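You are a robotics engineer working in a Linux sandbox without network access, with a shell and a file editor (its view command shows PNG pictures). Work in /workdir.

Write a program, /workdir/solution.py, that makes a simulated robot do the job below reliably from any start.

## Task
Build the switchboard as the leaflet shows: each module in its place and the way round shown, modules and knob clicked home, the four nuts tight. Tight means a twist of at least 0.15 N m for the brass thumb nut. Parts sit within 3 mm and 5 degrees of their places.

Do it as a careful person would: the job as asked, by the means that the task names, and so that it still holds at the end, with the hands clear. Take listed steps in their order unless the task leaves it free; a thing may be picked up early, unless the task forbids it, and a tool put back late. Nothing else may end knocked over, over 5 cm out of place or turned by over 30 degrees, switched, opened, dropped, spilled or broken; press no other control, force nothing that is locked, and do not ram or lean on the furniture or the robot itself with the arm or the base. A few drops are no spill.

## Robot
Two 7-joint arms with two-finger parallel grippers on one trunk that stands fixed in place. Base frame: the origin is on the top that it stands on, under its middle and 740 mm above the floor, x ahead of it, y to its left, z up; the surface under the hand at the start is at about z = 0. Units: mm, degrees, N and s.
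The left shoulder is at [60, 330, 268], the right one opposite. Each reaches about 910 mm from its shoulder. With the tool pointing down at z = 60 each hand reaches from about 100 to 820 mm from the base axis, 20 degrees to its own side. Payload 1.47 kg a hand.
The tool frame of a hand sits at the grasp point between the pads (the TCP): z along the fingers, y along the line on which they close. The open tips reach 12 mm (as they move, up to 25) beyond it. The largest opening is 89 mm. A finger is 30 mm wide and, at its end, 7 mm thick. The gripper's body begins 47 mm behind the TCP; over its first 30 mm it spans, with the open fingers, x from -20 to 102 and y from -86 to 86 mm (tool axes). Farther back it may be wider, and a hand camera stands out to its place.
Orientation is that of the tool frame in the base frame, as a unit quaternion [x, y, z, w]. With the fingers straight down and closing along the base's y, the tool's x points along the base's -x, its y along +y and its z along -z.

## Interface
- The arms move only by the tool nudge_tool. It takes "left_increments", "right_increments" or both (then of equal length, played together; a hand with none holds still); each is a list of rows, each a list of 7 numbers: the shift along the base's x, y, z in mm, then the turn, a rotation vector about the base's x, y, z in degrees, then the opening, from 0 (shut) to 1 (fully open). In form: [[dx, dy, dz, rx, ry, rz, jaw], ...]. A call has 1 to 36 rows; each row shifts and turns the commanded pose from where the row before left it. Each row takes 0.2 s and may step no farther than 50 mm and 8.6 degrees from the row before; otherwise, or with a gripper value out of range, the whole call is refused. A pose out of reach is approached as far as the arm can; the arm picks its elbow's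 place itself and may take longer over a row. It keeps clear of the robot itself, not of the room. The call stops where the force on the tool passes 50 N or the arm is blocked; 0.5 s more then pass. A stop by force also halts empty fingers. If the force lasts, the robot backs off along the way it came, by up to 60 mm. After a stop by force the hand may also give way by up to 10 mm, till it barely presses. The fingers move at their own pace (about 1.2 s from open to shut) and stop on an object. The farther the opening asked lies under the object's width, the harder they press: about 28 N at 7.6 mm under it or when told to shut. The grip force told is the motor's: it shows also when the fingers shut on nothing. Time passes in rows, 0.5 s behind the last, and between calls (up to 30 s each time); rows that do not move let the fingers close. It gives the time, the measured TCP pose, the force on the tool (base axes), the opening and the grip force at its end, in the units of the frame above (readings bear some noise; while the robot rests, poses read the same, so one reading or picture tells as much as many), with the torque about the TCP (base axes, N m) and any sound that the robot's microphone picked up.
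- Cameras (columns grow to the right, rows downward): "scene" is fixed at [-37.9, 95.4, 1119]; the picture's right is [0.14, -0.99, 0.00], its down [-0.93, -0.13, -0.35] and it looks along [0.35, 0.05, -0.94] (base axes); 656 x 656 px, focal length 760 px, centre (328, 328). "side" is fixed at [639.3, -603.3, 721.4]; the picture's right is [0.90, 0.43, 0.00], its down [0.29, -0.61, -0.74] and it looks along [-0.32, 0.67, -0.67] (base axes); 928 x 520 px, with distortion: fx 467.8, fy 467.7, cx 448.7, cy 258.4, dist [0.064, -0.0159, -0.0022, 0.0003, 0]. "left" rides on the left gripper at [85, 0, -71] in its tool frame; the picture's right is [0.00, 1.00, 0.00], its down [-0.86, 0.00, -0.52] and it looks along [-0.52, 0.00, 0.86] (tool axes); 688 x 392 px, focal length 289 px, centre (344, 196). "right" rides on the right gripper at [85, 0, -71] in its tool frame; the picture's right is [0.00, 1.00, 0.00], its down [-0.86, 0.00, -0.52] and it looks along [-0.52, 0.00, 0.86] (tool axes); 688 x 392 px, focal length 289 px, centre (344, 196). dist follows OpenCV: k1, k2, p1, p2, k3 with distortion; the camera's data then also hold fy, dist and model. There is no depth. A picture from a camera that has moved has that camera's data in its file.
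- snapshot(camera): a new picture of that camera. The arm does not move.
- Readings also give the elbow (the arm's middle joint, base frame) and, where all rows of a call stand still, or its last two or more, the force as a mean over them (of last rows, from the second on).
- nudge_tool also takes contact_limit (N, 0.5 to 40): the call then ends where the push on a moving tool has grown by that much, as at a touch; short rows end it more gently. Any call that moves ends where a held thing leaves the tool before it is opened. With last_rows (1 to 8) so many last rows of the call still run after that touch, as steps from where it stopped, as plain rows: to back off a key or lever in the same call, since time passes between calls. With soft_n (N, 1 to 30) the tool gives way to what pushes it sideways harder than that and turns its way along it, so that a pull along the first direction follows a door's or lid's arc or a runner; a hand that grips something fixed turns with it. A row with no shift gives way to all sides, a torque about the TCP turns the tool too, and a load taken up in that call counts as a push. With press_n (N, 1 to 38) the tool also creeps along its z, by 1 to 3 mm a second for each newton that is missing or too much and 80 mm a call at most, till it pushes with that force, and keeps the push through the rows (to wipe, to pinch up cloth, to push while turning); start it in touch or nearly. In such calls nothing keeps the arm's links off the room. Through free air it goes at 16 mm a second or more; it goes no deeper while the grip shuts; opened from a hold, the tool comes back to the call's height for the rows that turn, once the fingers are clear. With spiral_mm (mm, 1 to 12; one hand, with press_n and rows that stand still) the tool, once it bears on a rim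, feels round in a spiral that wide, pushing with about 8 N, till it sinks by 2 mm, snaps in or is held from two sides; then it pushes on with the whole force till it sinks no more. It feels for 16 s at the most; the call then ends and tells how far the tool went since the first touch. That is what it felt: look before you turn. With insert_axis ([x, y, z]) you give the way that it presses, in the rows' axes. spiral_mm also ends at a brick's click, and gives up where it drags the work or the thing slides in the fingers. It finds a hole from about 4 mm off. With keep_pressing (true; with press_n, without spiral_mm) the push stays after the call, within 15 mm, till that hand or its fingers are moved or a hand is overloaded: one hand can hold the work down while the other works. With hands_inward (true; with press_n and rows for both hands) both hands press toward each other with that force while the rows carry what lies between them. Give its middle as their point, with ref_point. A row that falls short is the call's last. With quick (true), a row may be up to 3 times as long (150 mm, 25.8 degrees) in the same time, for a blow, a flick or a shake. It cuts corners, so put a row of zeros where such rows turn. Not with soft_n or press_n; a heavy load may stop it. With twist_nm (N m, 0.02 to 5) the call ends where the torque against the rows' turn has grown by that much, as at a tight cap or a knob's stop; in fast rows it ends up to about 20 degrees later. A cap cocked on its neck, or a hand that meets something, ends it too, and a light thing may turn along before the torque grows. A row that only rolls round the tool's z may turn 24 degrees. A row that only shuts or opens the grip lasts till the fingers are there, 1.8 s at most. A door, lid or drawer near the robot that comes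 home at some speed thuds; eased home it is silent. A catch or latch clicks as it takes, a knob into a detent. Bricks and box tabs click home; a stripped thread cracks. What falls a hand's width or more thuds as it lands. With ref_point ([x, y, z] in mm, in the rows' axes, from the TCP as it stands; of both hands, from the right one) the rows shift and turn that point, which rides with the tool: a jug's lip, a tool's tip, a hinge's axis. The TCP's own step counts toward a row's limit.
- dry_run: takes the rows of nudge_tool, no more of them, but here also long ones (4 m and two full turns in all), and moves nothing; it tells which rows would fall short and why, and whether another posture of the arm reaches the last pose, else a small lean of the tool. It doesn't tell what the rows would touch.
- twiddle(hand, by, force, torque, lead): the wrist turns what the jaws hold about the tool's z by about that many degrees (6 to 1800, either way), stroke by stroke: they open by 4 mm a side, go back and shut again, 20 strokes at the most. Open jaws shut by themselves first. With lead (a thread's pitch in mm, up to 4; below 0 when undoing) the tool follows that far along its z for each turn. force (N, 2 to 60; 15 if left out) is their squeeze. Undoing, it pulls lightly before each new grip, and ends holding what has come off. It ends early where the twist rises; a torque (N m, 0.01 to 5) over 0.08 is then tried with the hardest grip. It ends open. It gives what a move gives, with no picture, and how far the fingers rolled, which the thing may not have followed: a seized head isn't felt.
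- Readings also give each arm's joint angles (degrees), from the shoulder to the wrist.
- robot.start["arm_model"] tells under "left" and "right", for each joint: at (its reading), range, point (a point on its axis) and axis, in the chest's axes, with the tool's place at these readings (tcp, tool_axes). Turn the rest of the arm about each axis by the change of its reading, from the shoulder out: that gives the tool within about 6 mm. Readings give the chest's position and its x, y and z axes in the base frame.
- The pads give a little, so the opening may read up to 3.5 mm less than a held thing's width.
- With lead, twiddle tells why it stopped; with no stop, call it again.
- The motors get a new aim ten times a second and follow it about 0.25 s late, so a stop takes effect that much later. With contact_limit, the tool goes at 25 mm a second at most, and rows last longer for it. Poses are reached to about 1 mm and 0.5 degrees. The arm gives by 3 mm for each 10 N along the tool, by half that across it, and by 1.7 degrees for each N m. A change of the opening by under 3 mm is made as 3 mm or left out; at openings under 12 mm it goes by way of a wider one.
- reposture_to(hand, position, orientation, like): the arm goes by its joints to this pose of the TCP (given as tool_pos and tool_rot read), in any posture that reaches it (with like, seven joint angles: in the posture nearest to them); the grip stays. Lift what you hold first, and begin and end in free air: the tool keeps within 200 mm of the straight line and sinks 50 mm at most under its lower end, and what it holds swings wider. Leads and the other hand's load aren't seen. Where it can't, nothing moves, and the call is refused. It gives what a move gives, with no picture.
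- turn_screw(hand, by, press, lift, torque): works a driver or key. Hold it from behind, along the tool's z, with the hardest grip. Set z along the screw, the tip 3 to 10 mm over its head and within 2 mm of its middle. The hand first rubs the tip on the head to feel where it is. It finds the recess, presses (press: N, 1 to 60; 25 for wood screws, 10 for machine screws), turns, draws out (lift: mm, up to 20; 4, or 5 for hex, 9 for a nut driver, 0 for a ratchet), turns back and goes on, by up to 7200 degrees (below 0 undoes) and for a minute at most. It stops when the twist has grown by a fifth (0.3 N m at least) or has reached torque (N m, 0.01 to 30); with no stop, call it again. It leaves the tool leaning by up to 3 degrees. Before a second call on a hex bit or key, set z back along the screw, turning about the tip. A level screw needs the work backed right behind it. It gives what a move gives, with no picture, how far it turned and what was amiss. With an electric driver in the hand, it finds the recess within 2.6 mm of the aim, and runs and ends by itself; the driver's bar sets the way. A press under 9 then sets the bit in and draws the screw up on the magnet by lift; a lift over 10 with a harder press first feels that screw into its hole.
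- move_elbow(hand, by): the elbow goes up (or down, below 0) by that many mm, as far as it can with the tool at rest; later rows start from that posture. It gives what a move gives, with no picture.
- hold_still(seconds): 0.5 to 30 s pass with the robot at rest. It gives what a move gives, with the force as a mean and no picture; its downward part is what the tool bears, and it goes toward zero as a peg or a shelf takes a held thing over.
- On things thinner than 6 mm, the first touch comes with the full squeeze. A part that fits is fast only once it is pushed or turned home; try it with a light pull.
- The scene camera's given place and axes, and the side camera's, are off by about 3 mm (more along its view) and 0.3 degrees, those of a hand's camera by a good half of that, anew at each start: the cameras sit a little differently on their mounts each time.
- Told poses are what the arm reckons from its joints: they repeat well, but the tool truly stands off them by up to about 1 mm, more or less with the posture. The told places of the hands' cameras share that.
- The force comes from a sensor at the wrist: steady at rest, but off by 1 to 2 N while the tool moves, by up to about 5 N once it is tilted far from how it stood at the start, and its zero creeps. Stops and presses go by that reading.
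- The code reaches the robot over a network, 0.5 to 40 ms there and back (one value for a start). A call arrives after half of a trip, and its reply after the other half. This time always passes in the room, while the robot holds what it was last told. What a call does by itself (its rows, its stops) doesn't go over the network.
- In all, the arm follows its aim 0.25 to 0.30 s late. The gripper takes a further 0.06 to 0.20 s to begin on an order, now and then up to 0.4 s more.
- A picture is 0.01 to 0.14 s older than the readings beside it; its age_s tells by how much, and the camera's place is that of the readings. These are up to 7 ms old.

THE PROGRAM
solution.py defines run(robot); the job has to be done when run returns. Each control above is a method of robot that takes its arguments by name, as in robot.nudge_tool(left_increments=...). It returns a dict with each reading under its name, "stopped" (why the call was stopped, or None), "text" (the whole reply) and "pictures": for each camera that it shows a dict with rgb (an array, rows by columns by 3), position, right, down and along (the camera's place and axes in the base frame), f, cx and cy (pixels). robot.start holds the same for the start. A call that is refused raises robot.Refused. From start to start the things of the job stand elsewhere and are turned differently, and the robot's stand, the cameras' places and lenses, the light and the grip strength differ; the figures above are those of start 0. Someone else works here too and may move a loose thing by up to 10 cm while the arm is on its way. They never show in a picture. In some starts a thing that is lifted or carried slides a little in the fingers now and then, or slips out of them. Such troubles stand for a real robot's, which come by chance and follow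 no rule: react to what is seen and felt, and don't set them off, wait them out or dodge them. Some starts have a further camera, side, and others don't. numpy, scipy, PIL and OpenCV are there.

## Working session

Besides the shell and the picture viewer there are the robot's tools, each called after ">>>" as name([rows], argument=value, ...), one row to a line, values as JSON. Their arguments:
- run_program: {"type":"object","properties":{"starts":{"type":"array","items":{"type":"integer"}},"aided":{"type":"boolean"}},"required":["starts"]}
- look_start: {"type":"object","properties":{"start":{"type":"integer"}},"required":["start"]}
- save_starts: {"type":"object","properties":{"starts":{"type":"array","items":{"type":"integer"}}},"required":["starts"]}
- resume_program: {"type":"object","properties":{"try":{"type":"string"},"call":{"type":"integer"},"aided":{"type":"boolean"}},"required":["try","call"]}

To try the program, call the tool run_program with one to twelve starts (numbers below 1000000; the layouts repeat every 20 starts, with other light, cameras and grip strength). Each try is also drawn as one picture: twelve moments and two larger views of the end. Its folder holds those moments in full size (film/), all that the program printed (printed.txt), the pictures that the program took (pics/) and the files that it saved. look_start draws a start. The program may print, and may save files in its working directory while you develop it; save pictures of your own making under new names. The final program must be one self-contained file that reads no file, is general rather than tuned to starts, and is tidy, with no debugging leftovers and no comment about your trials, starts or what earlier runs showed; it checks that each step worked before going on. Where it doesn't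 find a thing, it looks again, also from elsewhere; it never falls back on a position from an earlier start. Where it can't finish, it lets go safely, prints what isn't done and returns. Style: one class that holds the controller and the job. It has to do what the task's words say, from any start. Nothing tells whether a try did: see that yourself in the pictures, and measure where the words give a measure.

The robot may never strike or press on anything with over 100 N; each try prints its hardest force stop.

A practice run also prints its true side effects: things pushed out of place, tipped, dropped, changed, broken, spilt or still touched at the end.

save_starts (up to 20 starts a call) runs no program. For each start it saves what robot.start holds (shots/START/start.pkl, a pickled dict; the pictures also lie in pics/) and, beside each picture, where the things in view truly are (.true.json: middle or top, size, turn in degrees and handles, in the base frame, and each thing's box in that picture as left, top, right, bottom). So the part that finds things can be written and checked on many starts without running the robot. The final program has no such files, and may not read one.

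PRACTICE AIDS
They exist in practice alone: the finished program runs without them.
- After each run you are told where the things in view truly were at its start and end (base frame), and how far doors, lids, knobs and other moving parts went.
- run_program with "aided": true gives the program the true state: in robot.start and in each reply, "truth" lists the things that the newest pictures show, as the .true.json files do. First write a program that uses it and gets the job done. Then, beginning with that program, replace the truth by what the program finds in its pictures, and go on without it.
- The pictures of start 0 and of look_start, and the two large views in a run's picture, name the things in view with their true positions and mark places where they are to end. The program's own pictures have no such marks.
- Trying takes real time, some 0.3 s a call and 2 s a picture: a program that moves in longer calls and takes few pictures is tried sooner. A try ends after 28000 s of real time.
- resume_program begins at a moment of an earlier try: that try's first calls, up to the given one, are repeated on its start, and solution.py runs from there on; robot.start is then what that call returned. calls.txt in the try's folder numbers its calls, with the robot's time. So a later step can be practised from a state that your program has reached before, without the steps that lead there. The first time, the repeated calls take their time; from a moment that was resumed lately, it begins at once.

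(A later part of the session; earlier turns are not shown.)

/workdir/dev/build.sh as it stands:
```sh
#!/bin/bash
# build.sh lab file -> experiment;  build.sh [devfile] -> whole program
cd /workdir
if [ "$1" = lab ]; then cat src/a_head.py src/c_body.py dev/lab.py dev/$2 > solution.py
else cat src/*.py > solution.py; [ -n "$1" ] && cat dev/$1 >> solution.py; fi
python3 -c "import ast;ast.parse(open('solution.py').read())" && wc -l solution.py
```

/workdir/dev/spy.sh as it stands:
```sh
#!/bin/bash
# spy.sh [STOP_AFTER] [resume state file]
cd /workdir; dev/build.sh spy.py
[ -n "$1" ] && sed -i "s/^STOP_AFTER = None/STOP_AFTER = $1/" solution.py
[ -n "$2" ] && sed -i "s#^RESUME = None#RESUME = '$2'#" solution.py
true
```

```bash
cd /workdir; cat src/b3_colours.py src/c_body.py
```

```text
# ---------------------------------------------------------------- finding things by their colours

def colour_features(view):
    return np.log(view.rgb + 4) @ np.float32([[1, -0.5, 1 / 3], [0, 1, 1 / 3], [-1, -0.5, 1 / 3]])


def mat_colour(view):
    """The hue that the mat has in this camera: that of the greenest large part of the picture."""
    hues = colour_features(view)[::3, ::3, :2].reshape(-1, 2)
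    return np.median(hues[hues[:, 1] > np.percentile(hues[:, 1], 93) - 0.05], axis=0)


def weigh_colours(view, hue):
    """Adds where the mat is seen, and for each material how much each pixel speaks for it, from -1 to 1."""
    def spread_out(values):
        small = cv2.resize(values, None, fx=1 / 8, fy=1 / 8, interpolation=cv2.INTER_AREA)
        return cv2.resize(cv2.GaussianBlur(small, (0, 0), 4), values.shape[::-1])

    def like_mat(hues):
        return 1 / (1 + np.square(hues / np.float32([0.11, 0.07])).sum(2) ** 3)

    features = colour_features(view) - np.float32([*hue, 0])
    weights = like_mat(features[..., :2]) * view.usable + np.float32(1e-4)
    features[..., 2] -= spread_out(weights * features[..., 2]) / spread_out(weights)
    dark = 0.5 - np.tanh(5 * (features[..., 2] + 0.95)) / 2
    glare = ((view.rgb[..., ::2].max(2) - 228) / 18).clip(0, 1)
    mat = like_mat(features[..., :2] + features[..., 2:].clip(-0.8, 0) * np.float32([0.09, 0.04])) * (1 - dark) * (1 - glare)
    view.mat = cv2.morphologyEx((mat > 0.5) * view.usable, cv2.MORPH_OPEN, np.ones((7, 7), np.uint8))
    view.foreign, view.evidence = mat < 0.5, np.empty((len(COLOURS), *mat.shape), np.float32)
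    for layer, (material, (mean, spread)) in zip(view.evidence, COLOURS.items()):
        alike = 1 / (1 + (np.square((features - np.float32(mean)) / np.float32(spread)).sum(2) / 8) ** 2)
        if material == "black":
            alike = np.maximum(alike, dark * (features[..., 1] > -0.25))
        elif material == "brass":
            alike = np.maximum(alike, 0.7 * (features[..., 2] > 0.8) * (features[..., 0] > 0.18))
        if material in ("white", "beige", "brass"):
            alike = np.maximum(alike, 0.8 * glare * (view.rgb[..., 1] > 200))
        layer[:] = (1 - mat) * (1.2 * alike - 0.2) - mat
    view.open = view.usable.copy()


def on_level(view, pixels, height):
    """Where the rays through these pixels meet a level; rays that don't are taken very far."""
    rays = np.c_[(pixels - view.centre) / view.focal, np.ones(len(pixels))] @ view.camera[:3, :3].T
    return view.camera[:3, 3] + rays * (height - view.camera[2, 3]) / rays[:, 2:].clip(None, -1e-3)


def support(views, faces, frames):
    """For a shape at each of many poses: the summed evidence under its faces, and their pixels in view and in all."""
    result = np.zeros((3, len(frames)))
    for view in views:
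        seen = (inverse(view.camera) @ frames).astype(np.float32)
        turn = seen[:, :3, :3].transpose(0, 2, 1)
        points = faces[:, :3].astype(np.float32) @ turn + seen[:, None, :3, 3]
        facing = -(points * (faces[:, 3:6].astype(np.float32) @ turn)).sum(2)
        areas = faces[:, 6] * facing.clip(0) * view.focal ** 2 / points[..., 2].clip(60) ** 3
        index = pixel_index(view, project(view, points))
        counted = areas * view.open[index]
        result += [(counted * view.evidence[(faces[:, 7].astype(int), *index)]).sum(1), counted.sum(1), areas.sum(1)]
    return result


def placed(frame, places, yaws):
    """A pose over the origin, brought to each of the places with each of the turns."""
    steps = np.array([[*place, 0, 0, yaw] for yaw in yaws for place in places], float)
    return stepped(frame[None], steps, inverse(frame)[:3, 3])[0].reshape(len(yaws), -1, 4, 4)


def climb(views, kind, frames, steps, keep, samples):
    """Moves each guess toward better support, in ever smaller steps, and keeps the best of them."""
    faces = shape_of(kind).faces
    faces = faces[:samples] * np.r_[np.ones(6), max(1, len(faces) / samples), 1]
    moves = np.vstack([np.zeros(6), np.diag(steps)[steps > 0], -np.diag(steps)[steps > 0]])
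    for scale, share in ((1, 1), (1, 1), (1, 0.6), (0.6, 0.6), (0.6, 0.6), (0.4, 0.6), (0.25, 0.6), (0.15, 0)):
        for _ in range(len(moves) // 6):
            tries = stepped(frames, scale * moves, middle_of(kind))
            scores = support(views, faces, tries.reshape(-1, 4, 4))[0].reshape(len(frames), -1)
            frames = tries[np.arange(len(frames)), scores.argmax(1)]
        order = np.argsort(-scores.max(1))[:max(keep, int(len(frames) * share))]
        frames, best = frames[order], scores[order].max(1)
    return list(zip(best, frames))


def is_usual(kind, frame):
    """Whether the thing stands upright or, being narrow, lies on its side."""
    return frame[2, 2] > 0.9 or (kind in NARROW and abs(frame[2, 0]) > 0.9)


def seen_faces(view, kind, frame):
    shape, eye = shape_of(kind), apply(inverse(frame), view.camera[:3, 3])
    faces = shape.faces[((eye - shape.faces[:, :3]) * shape.faces[:, 3:6]).sum(1) > 0]
    return faces[in_sight(shape, faces[:, :3], eye)]


def discounted(view, things):
    """The view, in which the colours that known things have speak for nothing else."""
    evidence = view.evidence.copy()
    for thing in things:
        faces = seen_faces(view, thing.kind, thing.frame)
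        pixels = project(view, apply(inverse(view.camera) @ thing.frame, faces[:, :3]))
        for material in set(faces[:, 7].astype(int)):
            mask = np.zeros_like(view.usable)
            mask[pixel_index(view, pixels[faces[:, 7] == material])] = 1
            np.minimum(evidence[material], 0, out=evidence[material], where=cv2.dilate(mask, np.ones((9, 9), np.uint8)) > 0)
    return Record(**{**vars(view), "evidence": evidence})


def appraised(views, kind, frame, quality):
    """A thing at this pose, with how well its colours bear it out and how much of it is shown.

    Unusual poses score less, but for those of the round parts, which then show more edges, some of them faint.
    """
    evidence, shown, whole = sum(support([view], seen_faces(view, kind, frame), frame[None])[:, 0] for view in views)
    return Record(kind=kind, frame=frame, quality=quality, match=evidence / (shown + 1), shown=shown / (whole + 1), pixels=shown,
                  score=evidence * quality ** 2 * (1 if is_usual(kind, frame) else {"nut": 1.8, "knob": 1}.get(kind, 0.65)),
                  seen_from=min(norm(view.camera[:3, 3] - frame[:3, 3]) for view in views))


def judged(views, kind, frame, shift, turn, freedom=FLAT):
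    return appraised(views, kind, *fit_in_place(views, kind, frame, np.repeat([shift, turn], 3) * freedom))


def is_sound(thing):
    return min(thing.match, thing.quality) > 0.25 and thing.quality + thing.match / 2 > (0.66 if thing.kind in STOCK else 0.5)


def shows_module(views, kind, frame):
    """Whether the views show the face of a module at this pose, or hardly show that place."""
    shape = shape_of(kind)
    outline = Record(edges=shape.edges[shape.edges[:, 2] >= CAP_TOP], solids=shape.solids)
    face = shape.faces[(shape.faces[:, 2] >= CAP_TOP) & (shape.faces[:, 5] > 0.9) & (shape.faces[:, 7] != MATERIALS.index("black"))]
    _, quality = align(views, outline, lambda view, v: inverse(view.camera) @ frame @ pose((*v, 0)), (0.7, 0.7), search=False)
    evidence, shown, whole = support(views, face, frame[None])[:, 0]
    return shown < 0.5 * whole or quality + evidence / shown / 2 > 0.52


def centre(thing):
    return apply(thing.frame, middle_of(thing.kind))


def nearest_like(kind, frame, other):
    """Of the poses in which a thing is just as in this one, the nearest to another."""
    turns = range(0, 360, 2) if kind in ROUND else like_turns(kind)
    return min((frame @ pose(yaw=turn) for turn in turns), key=lambda like: norm(difference(like, other)))


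def best_of(things):
    return max(things, key=lambda thing: thing.score)


def identified(views, thing):
    """The best of all modules that have this one's outline, each tried every way round."""
    thing = best_of(judged(views, thing.kind, shifted(thing.frame, offset), 3, 6 if thing.kind in STOCK else 1.5)
                    for offset in lattice(4, 4))
    if thing.kind not in WIDE + NARROW:
        return thing
    kinds = WIDE if thing.kind in WIDE else NARROW
    turns = range(0, 360, 90 if thing.kind in WIDE and abs(thing.frame[2, 2]) > 0.9 else 180)
    return best_of(judged(views, kind, frame, 1, 1.5) for kind in kinds for frame in (thing.frame @ pose(yaw=turn) for turn in turns)
                   if frame[2, 2] > -0.5 or abs(apply(frame, shape_of(kind).corners)[:, 2].min()) < 1.5)


def recognise(views, place, kinds=STOCK):
    """The small part that best explains what the views show at this place on the table."""
    guesses = []
    for kind in kinds:
        for rest in rests_of(kind):
            yaws = [0] if kind in ROUND and abs(rest[2, 2]) > 0.9 else range(0, 360, 30)
            starts = placed(rest, [place * (1, 1, 0)], yaws)[:, 0]
            score, frame = climb(views, kind, starts, np.repeat([5, 12], 3) * FLAT, 1, 260)[0]
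            guesses.append((score * (1 if is_usual(kind, rest) else 0.75), kind, frame))
    things = []
    for _, kind, frame in sorted(guesses, key=lambda guess: -guess[0])[:7]:
        things += [judged(views, kind, turned(frame, turn, apply(frame, middle_of(kind))), 3, 6) for turn in (0, 180)]
    return identified(views, best_of(things))


def search(views, kind, places, yaws, freedom=FLAT):
    """The poses that best explain a thing of known kind, which rests near one of the places and turns."""
    faces, starts = shape_of(kind).faces[:120], []
    for frames in (frames for rest in rests_of(kind) for frames in placed(rest, places, yaws)):
        starts += list(frames[np.argsort(-support(views, faces, frames)[0])[:3]])
    steps, keep, samples = ((4, 10), 10, 260) if kind in STOCK else ((12, 6), 3, 1500)
    return [frame for _, frame in climb(views, kind, np.array(starts), np.repeat(steps, 3) * freedom, keep, samples)]


def find_large(views, kind, places, yaws=range(0, 180, 20), freedom=FLAT):
    """The box, a plate or the leaflet."""
    turns = (0,) if kind in (0, "cover", "leaflet") else (0, 180)
    return best_of(judged(views, kind, frame @ pose(yaw=turn), 5, 2, freedom)
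                   for frame in search(views, kind, places, yaws, freedom) for turn in turns)


def find_askew(views, kind, places, known):
    """A thing that has fallen, and may lie at any tilt on the known ones; None unless each view tells of it."""
    telling = [discounted(view, known) for view in views]
    if kind in PLATES:
        found = find_large(telling, kind, places, range(0, 180, 15), ANYHOW)
    else:
        turns = [0] if kind in ROUND else range(0, 360, 90 if kind in WIDE else 180)
        found = best_of(judged(telling, kind, frame @ pose(yaw=turn), 2.5, 6, ANYHOW)
                        for frame in search(telling, kind, places, range(0, 360, 30), ANYHOW) for turn in turns)
    found = judged(views, kind, found.frame, 1.5, 3 if kind in STOCK else 1, ANYHOW)
    singly = [appraised([view], kind, found.frame, found.quality) for view in telling]
    return found if is_sound(found) and all(seen.match > 0.1 or seen.shown < 0.4 for seen in singly) else None


def blobs(view, farthest):
    """The places on the table of what is in view, not the mat and not yet explained; the largest first."""
    spots = cv2.morphologyEx(view.foreign * view.open, cv2.MORPH_OPEN, np.ones((5, 5), np.uint8))
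    _, _, stats, pixels = cv2.connectedComponentsWithStats(spots)
    places = on_level(view, pixels[1:], 12)
    ranges = norm(places - view.camera[:3, 3])
    areas = stats[1:, cv2.CC_STAT_AREA] * (apply(inverse(view.camera), places)[:, 2] / view.focal) ** 3 * view.focal / ranges
    return [places[i] for i in np.argsort(-areas) if areas[i] > 170 and ranges[i] < farthest]

# ---------------------------------------------------------------- the robot's body and obstacles

def tip_reach(opening):
    """How far the fingertips stand beyond the TCP."""
    return float(np.interp(opening, (0, 12, 26, 34, 45, 55, 70, 89), (24.4, 24.9, 24.8, 24.3, 23.4, 22, 18.5, 12)))


def block(frame, size, rounding=0.0, pieces=()):
    """A box about the frame's origin, its upright edges rounded with this radius; it may hold convex pieces."""
    half = np.array(size, float) / 2
    return Record(frame=frame, back=inverse(frame), half=half, rounding=rounding, radius=norm(half), pieces=pieces)


def column(place, radius, bottom, top):
    return block(pose((*place[:2], (bottom + top) / 2)), (2 * radius, 2 * radius, top - bottom), radius)


def bounding_block(kind, frame):
    shape = shape_of(kind)
    size = np.ptp(shape.corners, axis=0)
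    pieces = [] if kind in STOCK else [planes @ inverse(frame) for planes in shape.solids]
    return block(frame @ pose(shape.corners.min(0) + size / 2), size, size[0] / 2 if kind in ROUND else 0, pieces)


def footprint(board):
    return block(board, (*PLATE, 200))


def rim(frame, height):
    """Points all round the outline of the box or of a plate, at a height above the table."""
    outline = oblong(*PLATE)
    points = np.vstack(np.linspace(outline, np.roll(outline, 1, 0), 12, endpoint=False))
    return ring(apply(frame, ring(points, 0))[:, :2], height)


def stand_blocks(plates):
    """For each of these poses of a plate, the two strips under it and the low tie at their one end or the other."""
    return [block(shifted(plate, UP * -STRIP_TOP) @ pose(np.multiply(place, side)), size) for plate in plates for side in (-1, 1)
            for place, size in (((80, 0, 0), (18, 166, 2 * STRIP_TOP)), ((0, 72, 0), (160, 20, 6)))]


def corners(solid):
    return apply(solid.frame, np.array(list(product((-1, 1), repeat=3))) * solid.half)


def surface_points(solid, spacing):
    axes = [np.linspace(-1, 1, int(np.ceil(2 * half / spacing)) + 1) for half in solid.half]
    cells = np.array(list(product(*axes)))
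    return apply(solid.frame, cells[np.abs(cells).max(1) == 1] * solid.half)


def distance(solid, points):
    """How far each point is from a block; inside it, less than zero."""
    def beyond(first, second):
        larger = np.maximum(first, second)
        return np.where(np.minimum(first, second) > 0, np.sqrt(first * first + second * second), larger)

    x, y, z = np.abs(solid.back[:3, :3] @ points.T + solid.back[:3, 3:]) - solid.half[:, None]
    gaps = beyond(beyond(x + solid.rounding, y + solid.rounding) - solid.rounding, z)
    if solid.pieces and (near := gaps < 18).any():
        finer = np.min([(planes[:, :3] @ points[near].T + planes[:, 3:]).max(0) for planes in solid.pieces], axis=0)
        gaps[near] = np.maximum(gaps[near], finer.clip(None, 18))
    return gaps


def clearance(points, solids, enough=20.0):
    """The least distance from the points to any of the solids, counted up to enough."""
    columns = points.T.copy()
    middles = np.array([solid.frame[:3, 3] for solid in solids]).reshape(-1, 3)
    apart = norm(middles - middles.clip(columns.min(1), columns.max(1)))
    return min([enough] + [distance(solid, points).min() for solid, gap in zip(solids, apart) if gap < solid.radius + enough])


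@lru_cache(None)
def finger_blocks(opening):
    """Tips, pads and links of both fingers, in the tool frame."""
    tip = tip_reach(opening)
    knuckle = np.array([np.interp(opening, (0, 45, 55, 89), values) for values in ((52, 70, 74, 85), (-36, -48, -52, -64))])
    root = np.array([opening / 2 + 13, tip - 44])
    along = knuckle - root
    blocks = []
    for side in (pose(), pose(yaw=180)):
        link = pose((0, *(root + knuckle) / 2), roll=heading(along)) @ pose((0, 0, -9))
        blocks += [block(side @ pose((0, opening / 2 + 3.5, tip - 5)), (30, 7, 10)),
                   block(side @ pose((0, opening / 2 + 6.5, tip - 30)), (30, 13, 42)),
                   block(side @ link, (26, norm(along), 18))]
    return blocks


@lru_cache(None)
def hand_points(opening):
    """Points all over the fingers, and over the gripper's body with its camera, in the tool frame."""
    fingers = finger_blocks(opening)
    body = [block(pose((3, 0, -66)), (46, 102, 42)), block(pose((0, 0, -120)), (70, 100, 66)),
            block(pose((0, 0, -215)), (92, 92, 124)), block(pose((-43, 0, -96)), (26, 40, 36)),
            block(pose((88, 0, -80), pitch=-CAMERA_LEAN), (28, 34, 28)),
            block(pose((54, 0, -103), pitch=-CAMERA_LEAN), (56, 14, 10))]
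    return (np.vstack([surface_points(b, 6) for b in fingers if b.half[0] == 15]),
            np.vstack([surface_points(b, 14) for b in body + [b for b in fingers if b.half[0] != 15]]))


def arm_model(start, hand):
    model = start["arm_model"][hand]
    chest = pose(start["chest position"])
    chest[:3, :3] = np.transpose(start["chest axes"])
    tool = pose(model["tcp"])
    tool[:3, :3] = Rotation.from_matrix(np.transpose(model["tool_axes"])).as_matrix()
    points, axes = apply(chest, model["point"]), unit(np.array(model["axis"]) @ chest[:3, :3].T)
    return Record(zero=np.array(model["at"]), limits=np.array(model["range"]), tool=chest @ tool,
                  points=points, axes=axes, sense=np.sign(axes[0, 2]), foot=points[0] * (1, 1, 0))


def forward(arm, joints):
    """The tool's pose at these joint angles, with a point on each joint's axis and the axes."""
    turns = Rotation.from_rotvec(arm.axes * np.radians(joints - arm.zero)[:, None]).as_matrix()
    frame, points, axes = np.eye(4), np.empty((7, 3)), np.empty((7, 3))
    for i in range(7):
        points[i], axes[i] = apply(frame, arm.points[i]), frame[:3, :3] @ arm.axes[i]
        frame[:3, :3] = frame[:3, :3] @ turns[i]
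        frame[:3, 3] = points[i] - frame[:3, :3] @ arm.points[i]
    return frame @ arm.tool, points, axes


def posture(arm, tool):
    """Joint angles that give this pose with the elbow straight up, or None if it is out of reach."""
    wrist = apply(tool, (0, 0, -247)) - arm.points[0]
    if norm(wrist) > 725:
        return None
    bearing = heading(wrist + [60, 0, 0])
    twist = wrap(tool_numbers(tool)[3] - bearing - 180)
    joints = np.array([arm.sense * bearing, 0, 0, 110, 0, 70, -arm.sense * twist])
    for _ in range(30):
        now, points, axes = forward(arm, joints)
        error = np.r_[difference(now, tool) * np.repeat([1 / 300, np.pi / 180], 3), -np.radians(joints[2])]
        if np.abs(error).max() < 1e-3:
            joints[6] = wrap(joints[6])
            return joints
        rates = np.vstack([np.cross(axes, now[:3, 3] - points).T / 300, axes.T, np.eye(7)[2]])
        step = np.degrees(np.linalg.solve(rates.T @ rates + 1e-4 * np.eye(7), rates.T @ error))
        joints += step * min(1, 25 / np.abs(step).max())
    return None


def strain(arm, joints):
    """How awkward a posture is: 0 if easy, about 1 near a joint's end or a straight wrist, infinite out of reach."""
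    if joints is None or joints[3] < 18 or (joints < arm.limits[:, 0] + 2).any() or (joints > arm.limits[:, 1] - 2).any():
        return np.inf
    excess = ((45 - joints[3]) / 30, (joints[3] - 160) / 20, (abs(joints[6]) - 150) / 40,
              (abs(joints[4]) - 50) / 70, (25 - joints[5]) / 15, (-joints[1] - 50) / 50)
    return float(np.sum(np.clip(excess, 0, None)))


def joint_span(start, end):
    """How long a move between two postures is, in degrees; the wrist counts for less."""
    return norm(np.subtract(end, start) * [1, 1, 1, 1, 0.5, 0.5, 0.3])


def links(arm, joints):
    """The corners of a line that runs through the arm's links, from the shoulder to the flange."""
    _, points, axes = forward(arm, joints)
    bend = points[4] + 0.67 * axes[4] * ((points[3] - points[4]) @ axes[4])
    return np.array([points[1], points[3], bend, points[4], points[6]])


def link_blocks(line):
    blocks = []
    for start, end in zip(line, line[1:]):
        along = end - start
        frame = pose((start + end) / 2, heading(along), np.degrees(np.arccos(unit(along)[2])))
        blocks.append(block(frame, np.add((0, 0, norm(along)), 2 * LINK_RADIUS), LINK_RADIUS))
    return blocks


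# ---------------------------------------------------------------- grasps

def bar_holds(kind):
    """Where the fingertips can take a plate or the board, each with the width there."""
    if kind == "grid":
        return [(pose((0, y, -3)), width) for y, width in ((0, 34.8), (-70.8, 28.3), (70.8, 28.3))]
    if kind == "cover":
        return [(pose((x, y, 0.5)), width) for x in (-29, 29) for y, width in ((0, 27.6), (-72.6, 24.9), (72.6, 24.9))]
    if kind == 0:
        return [(pose(yaw=side) @ pose((x, y, 28), yaw), width) for side in (0, 180) for x, y, yaw, width
                in ((-55, 77.2, 0, 15.7), (0, 77.2, 0, 15.7), (55, 77.2, 0, 15.7), (111.1, 0, 90, 27.8))]
    if kind == 1:
        return [(shifted(tips, UP * BOX_TOP), width) for tips, width in bar_holds("grid")]
    return [(pose((*SLOTS[0][1:], COVER_TOP + 1.5)), 44.6)]


@lru_cache(None)
def grasps_of(kind):
    """The ways to hold a thing, as tool poses in its frame. Only those upright over its middle serve for fitting it."""
    if kind not in STOCK:
        return [Record(tool=tips @ tool_pose(UP * tip_reach(width), flip), width=width, opening=round(width) + 16,
                       cost=0, fits=not tips[1, 3], side=0) for tips, width in bar_holds(kind) for flip in (0, 180)]
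    # Each hold is the fingers' lean from the part's z, and the x and z of the middle of their tips.
    holds = {"knob": ((0, 0, 5), (60, -4, 11.5), (90, -6, 8), (120, -7, 1.5), (180, 0, 11)),
             "nut": ((0, 0, 11), (60, -5.5, 12.5), (60, -1.9, 12.5), (90, -7, 16), (120, -7, 7.5), (180, 0, 20))}.get(
        kind, ((0, 0, 21), (60, -2.9, 19), (83, -4.5, 22.5), (41, 0, 17), (23, 4.2, 16.3), (106, -3.8, 26.2),
               (120, -4, 13.5), (180, 0, 25), (83, 3, 22.5)))
    grasps, height = [], shape_of(kind).corners[:, 2].max()

    def add(tips, flip, width, cost, fits=False):
        for aside in (0, -8, 8):
            grasps.append(Record(tool=tips @ tool_pose(UP * tip_reach(width), flip) @ pose((aside, 0, 0)), width=width,
                                 opening=round(width) + 13, cost=cost + abs(aside) / 8, fits=fits and not aside, side=side))

    for side in range(0, 360, 30 if kind in ROUND else 90):
        across = kind not in ROUND and side % 180 > 0
        width = {"knob": 25.6, "nut": 21.6}.get(kind, 22 if across and kind in NARROW else 44.6)
        for rank, (lean, x, z) in enumerate(holds):
            for flip in (0, 180) if lean % 180 else (0,):
                add(pose(yaw=side) @ pose((x, 0, z), pitch=lean), flip, width, 0.06 * rank + 0.2 * across, not (lean or across))
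        for flip in (-90, 90):
            add(pose(yaw=side) @ pose((-2, 0, height / 2), pitch=90), flip, height, 1.5)
    return grasps


def is_workable(tool):
    """Whether the hand leans no farther than it can work."""
    return abs(tool[2, 1]) < 0.55 and tool[2, 2] < -0.45 and tool[2, 0] > -0.68


def off_the_table(tool, width):
    """The pose raised as far as the fingertips need to stay off the table."""
    return shifted(tool, UP * max(0, 1.5 - apply(tool, hand_points(round(width))[0])[:, 2].min()))
```

```bash
cd /workdir/dev; pkill -f drops.py; ./spy.sh; (OMP_NUM_THREADS=1 nohup python drops.py 6 > /tmp/drops.txt 2>&1 &) ; ls ../runs | tail -5; cat sum.sh
```

```text
1952 solution.py
027_start4
028_start24
028_start29
028_start4
028_start7
#!/bin/bash
# sum.sh RUN : setbacks of all its starts
cd /workdir/runs; for r in $1_start*; do echo "== $r $(tail -1 $r/log.txt | cut -c1-100)"; awk '/^STEP/{s=$2" "$3" @"$6} /SETBACK|DROPPED|FALLEN|to do|passed its limit|blocked|thud|crack/{t=$0; sub(/.*RuntimeError/,"",t); sub(/ F .* g [0-9.]+/,"",t); print "  ["s"] L"NR, substr(t,1,130)} /  inspect/{n++} END{print "  inspects",n+0}' $r/log.txt | head -${2:-14}; done
```

>>> run_program(starts=[22,10,14,15,17,23,39,33], aided=true)

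```text
start 22: the program ran to its end; ended at 1885 s after 957 calls; force stops 0; side effects: none; picture: runs/029_start22/film.png
truly, at the start (base frame, mm): wooden back box middle [254.0, 228.0, 33.0], turned -108.0 degrees; module grid middle [282.0, 523.0, 17.0], turned -90.0 degrees; cover plate middle [184.0, -112.0, 17.0], turned -91.0 degrees; rocker switch module middle [430.0, 437.0, 11.0], turned -47.0 degrees; five-pin socket module middle [517.0, 422.0, 14.0], turned 20.0 degrees; trip breaker module middle [457.0, 639.0, 11.0], turned 103.0 degrees; rocker switch module middle [422.0, 506.0, 11.0], turned 93.0 degrees; five-pin socket module middle [497.0, 716.0, 14.0], turned 135.0 degrees; rocker switch module middle [536.0, 567.0, 11.0], turned 87.0 degrees; rocker switch module middle [489.0, -16.0, 11.0], turned 125.0 degrees; fan regulator module middle [434.0, 256.0, 19.0], turned -97.0 degrees; pilot lamp module middle [606.0, -81.0, 11.0], turned -71.0 degrees; rocker switch module middle [506.0, 149.0, 11.0], turned -150.0 degrees; charging socket module middle [471.0, -146.0, 14.0], turned 156.0 degrees; rocker switch module middle [383.0, -298.0, 11.0], turned 22.0 degrees; regulator knob middle [415.0, 324.0, 8.0], turned 142.0 degrees
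truly, at the end (base frame, mm): wooden back box middle [280.0, 173.0, 33.0], turned -127.0 degrees; module grid middle [280.0, 173.0, 43.0], turned -127.0 degrees; cover plate middle [281.0, 173.0, 48.0], turned -127.0 degrees; rocker switch module middle [290.0, 123.0, 44.0], turned -127.0 degrees; five-pin socket module middle [224.0, 158.0, 42.0], turned -127.0 degrees; trip breaker module middle [357.0, 214.0, 46.0], turned -126.0 degrees; rocker switch module middle [263.0, 87.0, 44.0], turned -127.0 degrees; five-pin socket module middle [277.0, 231.0, 42.0], turned -127.0 degrees; rocker switch module middle [297.0, 258.0, 44.0], turned -127.0 degrees; rocker switch module middle [330.0, 178.0, 44.0], turned -127.0 degrees; fan regulator module middle [310.0, 151.0, 47.0], turned -127.0 degrees; pilot lamp module middle [343.0, 196.0, 44.0], turned -127.0 degrees; rocker switch module middle [204.0, 131.0, 44.0], turned -127.0 degrees; charging socket module middle [250.0, 195.0, 42.0], turned 53.0 degrees; rocker switch module middle [277.0, 105.0, 44.0], turned -127.0 degrees; regulator knob middle [310.0, 151.0, 64.0], turned -145.0 degrees
Trying again: the fingers met something at the socket.
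Trying again: the socket wasn't seen where it lay.
The switchboard is built.

start 10: the program ran to its end; ended at 2486 s after 1156 calls; force stops 0; side effects: none; picture: runs/029_start10/film.png
truly, at the start (base frame, mm): wooden back box middle [195.0, 115.0, 33.0], turned -109.0 degrees; module grid middle [311.0, 405.0, 17.0], turned -87.0 degrees; cover plate middle [266.0, -220.0, 17.0], turned -112.0 degrees; rocker switch module middle [459.0, 276.0, 11.0], turned 77.0 degrees; five-pin socket module middle [456.0, 378.0, 14.0], turned -54.0 degrees; trip breaker module middle [357.0, 78.0, 11.0], turned -100.0 degrees; rocker switch module middle [514.0, 114.0, 11.0], turned 129.0 degrees; five-pin socket module middle [386.0, 621.0, 14.0], turned -124.0 degrees; rocker switch module middle [639.0, 453.0, 11.0], turned -147.0 degrees; rocker switch module middle [510.0, 33.0, 11.0], turned 98.0 degrees; fan regulator module middle [441.0, -358.0, 19.0], turned 33.0 degrees; pilot lamp module middle [426.0, 40.0, 11.0], turned 137.0 degrees; rocker switch module middle [471.0, -145.0, 11.0], turned 34.0 degrees; charging socket module middle [600.0, -148.0, 14.0], turned 163.0 degrees; rocker switch module middle [528.0, -278.0, 11.0], turned 33.0 degrees; regulator knob middle [370.0, 182.0, 8.0], turned -86.0 degrees
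truly, at the end (base frame, mm): wooden back box middle [276.0, 91.0, 33.0], turned -110.0 degrees; module grid middle [276.0, 92.0, 43.0], turned 70.0 degrees; cover plate middle [275.0, 91.0, 48.0], turned -110.0 degrees; rocker switch module middle [253.0, 137.0, 44.0], turned 70.0 degrees; five-pin socket module middle [295.0, 37.0, 42.0], turned 70.0 degrees; trip breaker module middle [214.0, 31.0, 46.0], turned 70.0 degrees; rocker switch module middle [283.0, 6.0, 44.0], turned 70.0 degrees; five-pin socket module middle [326.0, 122.0, 42.0], turned 70.0 degrees; rocker switch module middle [337.0, 154.0, 44.0], turned 70.0 degrees; rocker switch module middle [229.0, 73.0, 44.0], turned 70.0 degrees; fan regulator module middle [241.0, 105.0, 47.0], turned -110.0 degrees; pilot lamp module middle [221.0, 52.0, 44.0], turned -111.0 degrees; rocker switch module middle [260.0, 158.0, 44.0], turned 70.0 degrees; charging socket module middle [310.0, 80.0, 42.0], turned 70.0 degrees; rocker switch module middle [268.0, 179.0, 44.0], turned 70.0 degrees; regulator knob middle [241.0, 105.0, 64.0], turned -44.0 degrees
Trying again: the fan lies otherwise than it seemed.
Trying again: the socket slipped out of the fingers.
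Trying again: the socket lies otherwise than it seemed.
Trying again: the socket lies otherwise than it seemed.
Trying again: the socket lies otherwise than it seemed.
Trying again: the socket lies otherwise than it seemed.
Trying again: the nut lies otherwise than it seemed.
Trying again: the nut lies otherwise than it seemed.
Trying again: the nut slipped out of the fingers.
Trying again: the nut slipped out of the fingers.
Trying again: the nut slipped out of the fingers.
The switchboard is built.

start 14: the program ran to its end; ended at 7290 s after 2420 calls; force stops 1, the hardest at 78 N; side effects: none; picture: runs/029_start14/film.png
truly, at the start (base frame, mm): wooden back box middle [265.0, 233.0, 33.0], turned -80.0 degrees; module grid middle [295.0, 515.0, 17.0], turned -89.0 degrees; cover plate middle [277.0, -109.0, 17.0], turned -120.0 degrees; rocker switch module middle [425.0, 574.0, 11.0], turned 141.0 degrees; five-pin socket module middle [421.0, 292.0, 14.0], turned -66.0 degrees; trip breaker module middle [353.0, 745.0, 11.0], turned -23.0 degrees; rocker switch module middle [506.0, 469.0, 11.0], turned -55.0 degrees; five-pin socket module middle [483.0, 673.0, 14.0], turned 2.0 degrees; rocker switch module middle [282.0, 704.0, 11.0], turned -45.0 degrees; rocker switch module middle [492.0, 257.0, 11.0], turned 114.0 degrees; fan regulator module middle [470.0, 49.0, 19.0], turned -147.0 degrees; pilot lamp module middle [520.0, -69.0, 11.0], turned -51.0 degrees; rocker switch module middle [503.0, 130.0, 11.0], turned -119.0 degrees; charging socket module middle [476.0, -138.0, 14.0], turned 2.0 degrees; rocker switch module middle [568.0, -206.0, 11.0], turned -108.0 degrees; regulator knob middle [442.0, 129.0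, 8.0], turned 127.0 degrees
truly, at the end (base frame, mm): wooden back box middle [319.0, 233.0, 33.0], turned -106.0 degrees; module grid middle [318.0, 233.0, 43.0], turned 74.0 degrees; cover plate middle [318.0, 234.0, 48.0], turned -106.0 degrees; rocker switch module middle [273.0, 211.0, 44.0], turned 74.0 degrees; five-pin socket module middle [341.0, 179.0, 42.0], turned 74.0 degrees; trip breaker module middle [261.0, 168.0, 46.0], turned 74.0 degrees; rocker switch module middle [298.0, 297.0, 44.0], turned 74.0 degrees; five-pin socket module middle [366.0, 266.0, 42.0], turned 74.0 degrees; rocker switch module middle [304.0, 319.0, 44.0], turned 74.0 degrees; rocker switch module middle [375.0, 298.0, 44.0], turned 74.0 degrees; fan regulator module middle [282.0, 243.0, 47.0], turned -106.0 degrees; pilot lamp module middle [267.0, 189.0, 44.0], turned -106.0 degrees; rocker switch module middle [331.0, 147.0, 44.0], turned 74.0 degrees; charging socket module middle [354.0, 223.0, 42.0], turned -106.0 degrees; rocker switch module middle [292.0, 276.0, 44.0], turned 74.0 degrees; regulator knob middle [282.0, 243.0, 64.0], turned -81.0 degrees
Trying again: the socket slipped out of the fingers.
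Trying again: the socket didn't go into its place.
Trying again: the socket didn't go into its place.
Trying again: the socket wasn't seen where it lay.
Trying again: the socket slipped out of the fingers.
Trying again: the socket didn't go into its place.
Trying again: the socket didn't go into its place.
Trying again: the socket didn't go into its place.
Trying again: the socket slipped out of the fingers.
Trying again: the socket didn't go into its place.
Trying again: the socket didn't go into its place.
Trying again: the socket didn't go into its place.
Trying again: the socket slipped out of the fingers.
Trying again: the socket didn't go into its place.
Trying again: the socket didn't go into its place.
Trying again: the socket slipped out of the fingers.
Trying again: the part isn't felt in its place.
The switchboard is built.

start 15: the program ran to its end; ended at 1788 s after 899 calls; force stops 1, the hardest at 50 N; side effects: none; picture: runs/029_start15/film.png
truly, at the start (base frame, mm): wooden back box middle [218.0, 157.0, 33.0], turned -1.0 degrees; module grid middle [247.0, 531.0, 17.0], turned -79.0 degrees; cover plate middle [247.0, -122.0, 17.0], turned -102.0 degrees; rocker switch module middle [494.0, 399.0, 11.0], turned 76.0 degrees; five-pin socket module middle [407.0, 521.0, 14.0], turned -52.0 degrees; trip breaker module middle [438.0, 746.0, 11.0], turned 131.0 degrees; rocker switch module middle [530.0, 486.0, 11.0], turned -137.0 degrees; five-pin socket module middle [339.0, 311.0, 14.0], turned -47.0 degrees; rocker switch module middle [562.0, 555.0, 16.0], turned -88.0 degrees; rocker switch module middle [486.0, 135.0, 11.0], turned 4.0 degrees; fan regulator module middle [510.0, 33.0, 19.0], turned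 -11.0 degrees; pilot lamp module middle [430.0, -187.0, 11.0], turned -94.0 degrees; rocker switch module middle [576.0, -48.0, 11.0], turned 161.0 degrees; charging socket module middle [533.0, -186.0, 14.0], turned -20.0 degrees; rocker switch module middle [354.0, -301.0, 11.0], turned 100.0 degrees; regulator knob middle [471.0, 207.0, 8.0], turned -74.0 degrees
truly, at the end (base frame, mm): wooden back box middle [319.0, 128.0, 33.0], turned -38.0 degrees; module grid middle [318.0, 128.0, 43.0], turned -38.0 degrees; cover plate middle [319.0, 128.0, 48.0], turned -38.0 degrees; rocker switch module middle [385.0, 122.0, 44.0], turned -38.0 degrees; five-pin socket module middle [330.0, 71.0, 42.0], turned -38.0 degrees; trip breaker module middle [279.0, 205.0, 47.0], turned -38.0 degrees; rocker switch module middle [403.0, 108.0, 44.0], turned -38.0 degrees; five-pin socket module middle [260.0, 126.0, 42.0], turned -38.0 degrees; rocker switch module middle [367.0, 136.0, 44.0], turned -38.0 degrees; rocker switch module middle [314.0, 178.0, 44.0], turned -38.0 degrees; fan regulator module middle [341.0, 157.0, 47.0], turned -38.0 degrees; pilot lamp module middle [296.0, 191.0, 44.0], turned 142.0 degrees; rocker switch module middle [357.0, 50.0, 44.0], turned -38.0 degrees; charging socket module middle [295.0, 98.0, 42.0], turned -38.0 degrees; rocker switch module middle [233.0, 147.0, 44.0], turned -38.0 degrees; regulator knob middle [341.0, 157.0, 64.0], turned -115.0 degrees
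Trying again: the fingers didn't close on the knob.
Trying again: the knob wasn't seen where it lay.
The switchboard is built.

start 17: the program ran to its end; ended at 2076 s after 945 calls; force stops 0; side effects: none; picture: runs/029_start17/film.png
truly, at the start (base frame, mm): wooden back box middle [252.0, 211.0, 33.0], turned -92.0 degrees; module grid middle [250.0, 533.0, 17.0], turned -119.0 degrees; cover plate middle [266.0, -114.0, 17.0], turned -98.0 degrees; rocker switch module middle [451.0, 322.0, 11.0], turned -8.0 degrees; five-pin socket module middle [436.0, 410.0, 14.0], turned 0.0 degrees; trip breaker module middle [620.0, 525.0, 11.0], turned -45.0 degrees; rocker switch module middle [538.0, 590.0, 11.0], turned 166.0 degrees; five-pin socket module middle [444.0, 508.0, 14.0], turned 68.0 degrees; rocker switch module middle [483.0, 619.0, 11.0], turned 11.0 degrees; rocker switch module middle [555.0, -17.0, 11.0], turned 3.0 degrees; fan regulator module middle [472.0, 48.0, 19.0], turned -9.0 degrees; pilot lamp module middle [457.0, -41.0, 16.0], turned -100.0 degrees; rocker switch module middle [566.0, -162.0, 11.0], turned -10.0 degrees; charging socket module middle [568.0, -279.0, 14.0], turned 57.0 degrees; rocker switch module middle [481.0, -234.0, 11.0], turned 136.0 degrees; regulator knob middle [527.0, 164.0, 8.0], turned 45.0 degrees
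truly, at the end (base frame, mm): wooden back box middle [292.0, 206.0, 33.0], turned -119.0 degrees; module grid middle [292.0, 206.0, 43.0], turned 62.0 degrees; cover plate middle [292.0, 206.0, 48.0], turned 62.0 degrees; rocker switch module middle [362.0, 258.0, 44.0], turned 62.0 degrees; five-pin socket module middle [303.0, 149.0, 42.0], turned 62.0 degrees; trip breaker module middle [222.0, 154.0, 46.0], turned 62.0 degrees; rocker switch module middle [297.0, 293.0, 44.0], turned 62.0 degrees; five-pin socket module middle [346.0, 228.0, 42.0], turned 62.0 degrees; rocker switch module middle [287.0, 119.0, 44.0], turned 61.0 degrees; rocker switch module middle [243.0, 194.0, 44.0], turned 62.0 degrees; fan regulator module middle [259.0, 224.0, 47.0], turned -118.0 degrees; pilot lamp module middle [233.0, 174.0, 44.0], turned 62.0 degrees; rocker switch module middle [275.0, 253.0, 44.0], turned 62.0 degrees; charging socket module middle [325.0, 188.0, 42.0], turned 62.0 degrees; rocker switch module middle [286.0, 273.0, 44.0], turned 62.0 degrees; regulator knob middle [259.0, 224.0, 64.0], turned -55.0 degrees
Trying again: the fingers didn't close on the breaker.
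Trying again: the breaker wasn't seen where it lay.
Trying again: the rocker lies otherwise than it seemed.
The switchboard is built.

start 23: the program ran to its end; ended at 1643 s after 1002 calls; force stops 1, the hardest at 372 N; side effects: none; picture: runs/029_start23/film.png
truly, at the start (base frame, mm): wooden back box middle [211.0, -76.0, 33.0], turned 138.0 degrees; module grid middle [266.0, 250.0, 17.0], turned -84.0 degrees; cover plate middle [221.0, -379.0, 17.0], turned -90.0 degrees; rocker switch module middle [447.0, -56.0, 11.0], turned 144.0 degrees; five-pin socket module middle [448.0, 114.0, 14.0], turned 149.0 degrees; trip breaker module middle [433.0, 209.0, 11.0], turned 85.0 degrees; rocker switch module middle [383.0, 472.0, 11.0], turned 123.0 degrees; five-pin socket module middle [568.0, 301.0, 14.0], turned 136.0 degrees; rocker switch module middle [521.0, 389.0, 11.0], turned 114.0 degrees; rocker switch module middle [410.0, -201.0, 11.0], turned 5.0 degrees; fan regulator module middle [371.0, -393.0, 19.0], turned 104.0 degrees; pilot lamp module middle [542.0, -362.0, 11.0], turned -54.0 degrees; rocker switch module middle [482.0, -440.0, 11.0], turned 83.0 degrees; charging socket module middle [445.0, -367.0, 14.0], turned -125.0 degrees; rocker switch module middle [450.0, -606.0, 11.0], turned 23.0 degrees; regulator knob middle [561.0, 207.0, 8.0], turned 133.0 degrees
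truly, at the end (base frame, mm): wooden back box middle [306.0, -79.0, 33.0], turned 131.0 degrees; module grid middle [306.0, -78.0, 43.0], turned 131.0 degrees; cover plate middle [221.0, -379.0, 17.0], turned -90.0 degrees; rocker switch module middle [490.0, -193.0, 11.0], turned -37.0 degrees; five-pin socket module middle [364.0, -88.0, 42.0], turned 131.0 degrees; trip breaker module middle [324.0, -544.0, 11.0], turned -92.0 degrees; rocker switch module middle [383.0, 472.0, 11.0], turned 123.0 degrees; five-pin socket module middle [305.0, -20.0, 42.0], turned 131.0 degrees; rocker switch module middle [479.0, 105.0, 16.0], turned -90.0 degrees; rocker switch module middle [407.0, -202.0, 11.0], turned 0.0 degrees; fan regulator module middle [278.0, -102.0, 47.0], turned -49.0 degrees; pilot lamp module middle [250.0, -72.0, 59.0], turned -49.0 degrees; rocker switch module middle [33.0, 240.0, 11.0], turned 22.0 degrees; charging socket module middle [334.0, -54.0, 42.0], turned -49.0 degrees; rocker switch module middle [455.0, -615.0, 11.0], turned 13.0 degrees; regulator knob middle [561.0, 207.0, 8.0], turned 133.0 degrees
Trying again: the fan lies otherwise than it seemed.
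Trying again: the part isn't felt in its place.
Trying again: the right arm was stopped on its way.
Trying again: the rocker didn't go into its place.
Trying again: the rocker didn't go into its place.
Trying again: the rocker didn't go into its place.
Trying again: the rocker didn't go into its place.
Trying again: the rocker didn't go into its place.
Trying again: the rocker didn't go into its place.
Trying again: the rocker didn't go into its place.
Trying again: the rocker didn't go into its place.
Trying again: the rocker didn't go into its place.
Trying again: the rocker didn't go into its place.
Trying again: the rocker didn't go into its place.
Trying again: the rocker didn't go into its place.
Trying again: the rocker didn't go into its place.
Trying again: the rocker didn't go into its place.
Trying again: the rocker didn't go into its place.
Trying again: the rocker didn't go into its place.
Trying again: the rocker didn't go into its place.
Not done: the rocker and the parts after it aren't fitted.

start 39: the program ran to its end; ended at 1896 s after 924 calls; force stops 0; side effects: none; picture: runs/029_start39/film.png
truly, at the start (base frame, mm): wooden back box middle [196.0, -130.0, 33.0], turned -180.0 degrees; module grid middle [254.0, 246.0, 17.0], turned -83.0 degrees; cover plate middle [212.0, -389.0, 17.0], turned -88.0 degrees; rocker switch module middle [374.0, -161.0, 11.0], turned -45.0 degrees; five-pin socket module middle [499.0, 95.0, 14.0], turned 22.0 degrees; trip breaker module middle [394.0, 274.0, 11.0], turned 166.0 degrees; rocker switch module middle [454.0, 255.0, 11.0], turned 175.0 degrees; five-pin socket module middle [450.0, 403.0, 14.0], turned 146.0 degrees; rocker switch module middle [576.0, 172.0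, 11.0], turned -36.0 degrees; rocker switch module middle [441.0, -387.0, 11.0], turned 13.0 degrees; fan regulator module middle [345.0, -283.0, 19.0], turned 179.0 degrees; pilot lamp module middle [353.0, -573.0, 11.0], turned 56.0 degrees; rocker switch module middle [627.0, -413.0, 11.0], turned -75.0 degrees; charging socket module middle [360.0, -441.0, 14.0], turned 69.0 degrees; rocker switch module middle [582.0, -512.0, 11.0], turned 41.0 degrees; regulator knob middle [448.0, -34.0, 8.0], turned -100.0 degrees
truly, at the end (base frame, mm): wooden back box middle [278.0, -102.0, 33.0], turned 153.0 degrees; module grid middle [278.0, -102.0, 43.0], turned -27.0 degrees; cover plate middle [278.0, -102.0, 48.0], turned 153.0 degrees; rocker switch module middle [265.0, -54.0, 44.0], turned -27.0 degrees; five-pin socket module middle [221.0, -115.0, 42.0], turned -27.0 degrees; trip breaker module middle [225.0, -33.0, 46.0], turned -27.0 degrees; rocker switch module middle [345.0, -95.0, 44.0], turned -27.0 degrees; five-pin socket module middle [301.0, -156.0, 42.0], turned -27.0 degrees; rocker switch module middle [325.0, -85.0, 44.0], turned -27.0 degrees; rocker switch module middle [331.0, -171.0, 44.0], turned -27.0 degrees; fan regulator module middle [295.0, -69.0, 47.0], turned -27.0 degrees; pilot lamp module middle [245.0, -44.0, 44.0], turned -27.0 degrees; rocker switch module middle [191.0, -99.0, 44.0], turned -27.0 degrees; charging socket module middle [261.0, -135.0, 42.0], turned 153.0 degrees; rocker switch module middle [365.0, -105.0, 44.0], turned -27.0 degrees; regulator knob middle [295.0, -69.0, 64.0], turned 145.0 degrees
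The switchboard is built.

start 33: the program ran to its end; ended at 1921 s after 945 calls; force stops 0; side effects: none; picture: runs/029_start33/film.png
truly, at the start (base frame, mm): wooden back box middle [267.0, 240.0, 33.0], turned -90.0 degrees; module grid middle [214.0, 530.0, 17.0], turned -67.0 degrees; cover plate middle [267.0, -61.0, 17.0], turned -75.0 degrees; rocker switch module middle [513.0, 297.0, 16.0], turned -77.0 degrees; five-pin socket module middle [416.0, 248.0, 14.0], turned -61.0 degrees; trip breaker module middle [444.0, 667.0, 11.0], turned 42.0 degrees; rocker switch module middle [566.0, 515.0, 11.0], turned 161.0 degrees; five-pin socket module middle [497.0, 751.0, 14.0], turned -161.0 degrees; rocker switch module middle [475.0, 587.0, 11.0], turned -63.0 degrees; rocker switch module middle [440.0, 71.0, 11.0], turned -169.0 degrees; fan regulator module middle [503.0, 108.0, 19.0], turned -89.0 degrees; pilot lamp module middle [472.0, -8.0, 11.0], turned -108.0 degrees; rocker switch module middle [498.0, -109.0, 11.0], turned -56.0 degrees; charging socket module middle [616.0, -105.0, 14.0], turned -1.0 degrees; rocker switch module middle [472.0, -234.0, 11.0], turned -29.0 degrees; regulator knob middle [465.0, 348.0, 8.0], turned 177.0 degrees
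truly, at the end (base frame, mm): wooden back box middle [314.0, 240.0, 33.0], turned -108.0 degrees; module grid middle [313.0, 241.0, 43.0], turned -108.0 degrees; cover plate middle [313.0, 241.0, 48.0], turned -109.0 degrees; rocker switch module middle [359.0, 261.0, 44.0], turned -108.0 degrees; five-pin socket module middle [293.0, 295.0, 42.0], turned -108.0 degrees; trip breaker module middle [374.0, 303.0, 47.0], turned -108.0 degrees; rocker switch module middle [254.0, 177.0, 44.0], turned -108.0 degrees; five-pin socket module middle [264.0, 210.0, 42.0], turned -108.0 degrees; rocker switch module middle [304.0, 327.0, 44.0], turned -109.0 degrees; rocker switch module middle [338.0, 197.0, 44.0], turned -108.0 degrees; fan regulator module middle [349.0, 229.0, 47.0], turned -108.0 degrees; pilot lamp module middle [367.0, 282.0, 44.0], turned 71.0 degrees; rocker switch module middle [331.0, 175.0, 44.0], turned -109.0 degrees; charging socket module middle [278.0, 252.0, 42.0], turned -108.0 degrees; rocker switch module middle [324.0, 154.0, 44.0], turned -108.0 degrees; regulator knob middle [349.0, 229.0, 64.0], turned -116.0 degrees
Trying again: the fingers didn't close on the breaker.
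Trying again: the breaker wasn't seen where it lay.
The switchboard is built.
```

```bash
cd /workdir; cat /tmp/drops.txt; dev/sum.sh 029 8 | cut -c1-170
```

```text
120 trials
12,4 rocker rest 3 at [249. 315.] gap 10 board 35 t 8 NONE drag [35. 35.] STUCK
13,3 lamp rest 2 at [164. 382.] gap 24 board 108 t 2 NONE STUCK
17,0 fan rest 5 at [179. 243.] gap 12 board 37 t 2 NONE STUCK
18,1 knob rest 1 at [187. 314.] gap 49 board 63 t 2 NONE STUCK
19,4 breaker rest 3 at [ 210. -212.] gap 7 board 32 t 4 NONE drag [-70.  35.] drag [ 70. -35.]
dragged 19 slow 10
== 029_start10 END [] cpu 262.340841532
  [2 fan @144] L226 ('the fan lies otherwise than it seemed')
  [4 socket @207] L314 ('the socket slipped out of the fingers')
  [4 socket @215] L344 ('the socket lies otherwise than it seemed')
  [4 socket @224] L350 ('the socket lies otherwise than it seemed')
  [4 socket @226] L356 ('the socket lies otherwise than it seemed')
  [4 socket @228] L362 ('the socket lies otherwise than it seemed')
  [18 nut @988] L1316 ('the nut lies otherwise than it seemed')
  [18 nut @1006] L1340 ('the nut lies otherwise than it seemed')
== 029_start14 END [] cpu 1832.332173802
  [3 socket @142] L225 ('the socket slipped out of the fingers')
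  [3 socket @150] L419   FALLEN
  [3 socket @150] L456 ("the socket didn't go into its place")
  [3 socket @270] L494 ("the socket didn't go into its place")
  [3 socket @295] L506 ("the socket wasn't seen where it lay")
  [3 socket @297] L677   #375 1031s repos l 473.1 313.1 143.1 -174.7 0.5 -0.3  stopped (left hand): the held thing left the tool; the commanded pose is n
  [3 socket @297] L678 ('the socket slipped out of the fingers')
  [3 socket @463] L1071 ("the socket didn't go into its place")
== 029_start15 END [] cpu 154.37655613
  [9 rocker @418] L605   #453 668s nudge l 390.2 121.5 82.7 142.4 0.3 0.0  stopped in row 1 (left hand): the force on the tool passed its limit at 50 N (
  [13 knob @632] L842 ("the fingers didn't close on the knob")
  [13 knob @640] L853 ("the knob wasn't seen where it lay")
  inspects 0
== 029_start17 END [] cpu 192.96865855
  [6 breaker @243] L373 ("the fingers didn't close on the breaker")
  [6 breaker @252] L380 ("the breaker wasn't seen where it lay")
  [11 rocker @535] L744 ('the rocker lies otherwise than it seemed')
  inspects 5
== 029_start22 END [] cpu 125.493642731
  [3 socket @161] L235 ('the fingers met something at the socket')
  [4 socket @204] L289 ("the socket wasn't seen where it lay")
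  inspects 0
== 029_start23 END ["the rocker and the parts after it aren't fitted"] cpu 206.2583599
  [2 fan @134] L188 ('the fan lies otherwise than it seemed')
  [8 rocker @403] L549   #422 560s nudge r 212.1 -118.2 82.0 156.1 -0.2 -0.4  stopped in row 1 (right hand): the force on the tool passed its limit at 37
  [8 rocker @403] L554 ("the part isn't felt in its place")
  [8 rocker @426] L560 ('the right arm was stopped on its way')
  [8 rocker @463] L642 ("the rocker didn't go into its place")
  [8 rocker @502] L697 ("the rocker didn't go into its place")
  [8 rocker @529] L733 ("the rocker didn't go into its place")
  [8 rocker @555] L770 ("the rocker didn't go into its place")
== 029_start33 END [] cpu 145.127697533
  [6 breaker @295] L415 ("the fingers didn't close on the breaker")
  [6 breaker @303] L423 ("the breaker wasn't seen where it lay")
  inspects 0
== 029_start39 END [] cpu 151.05264363
  inspects 0
```

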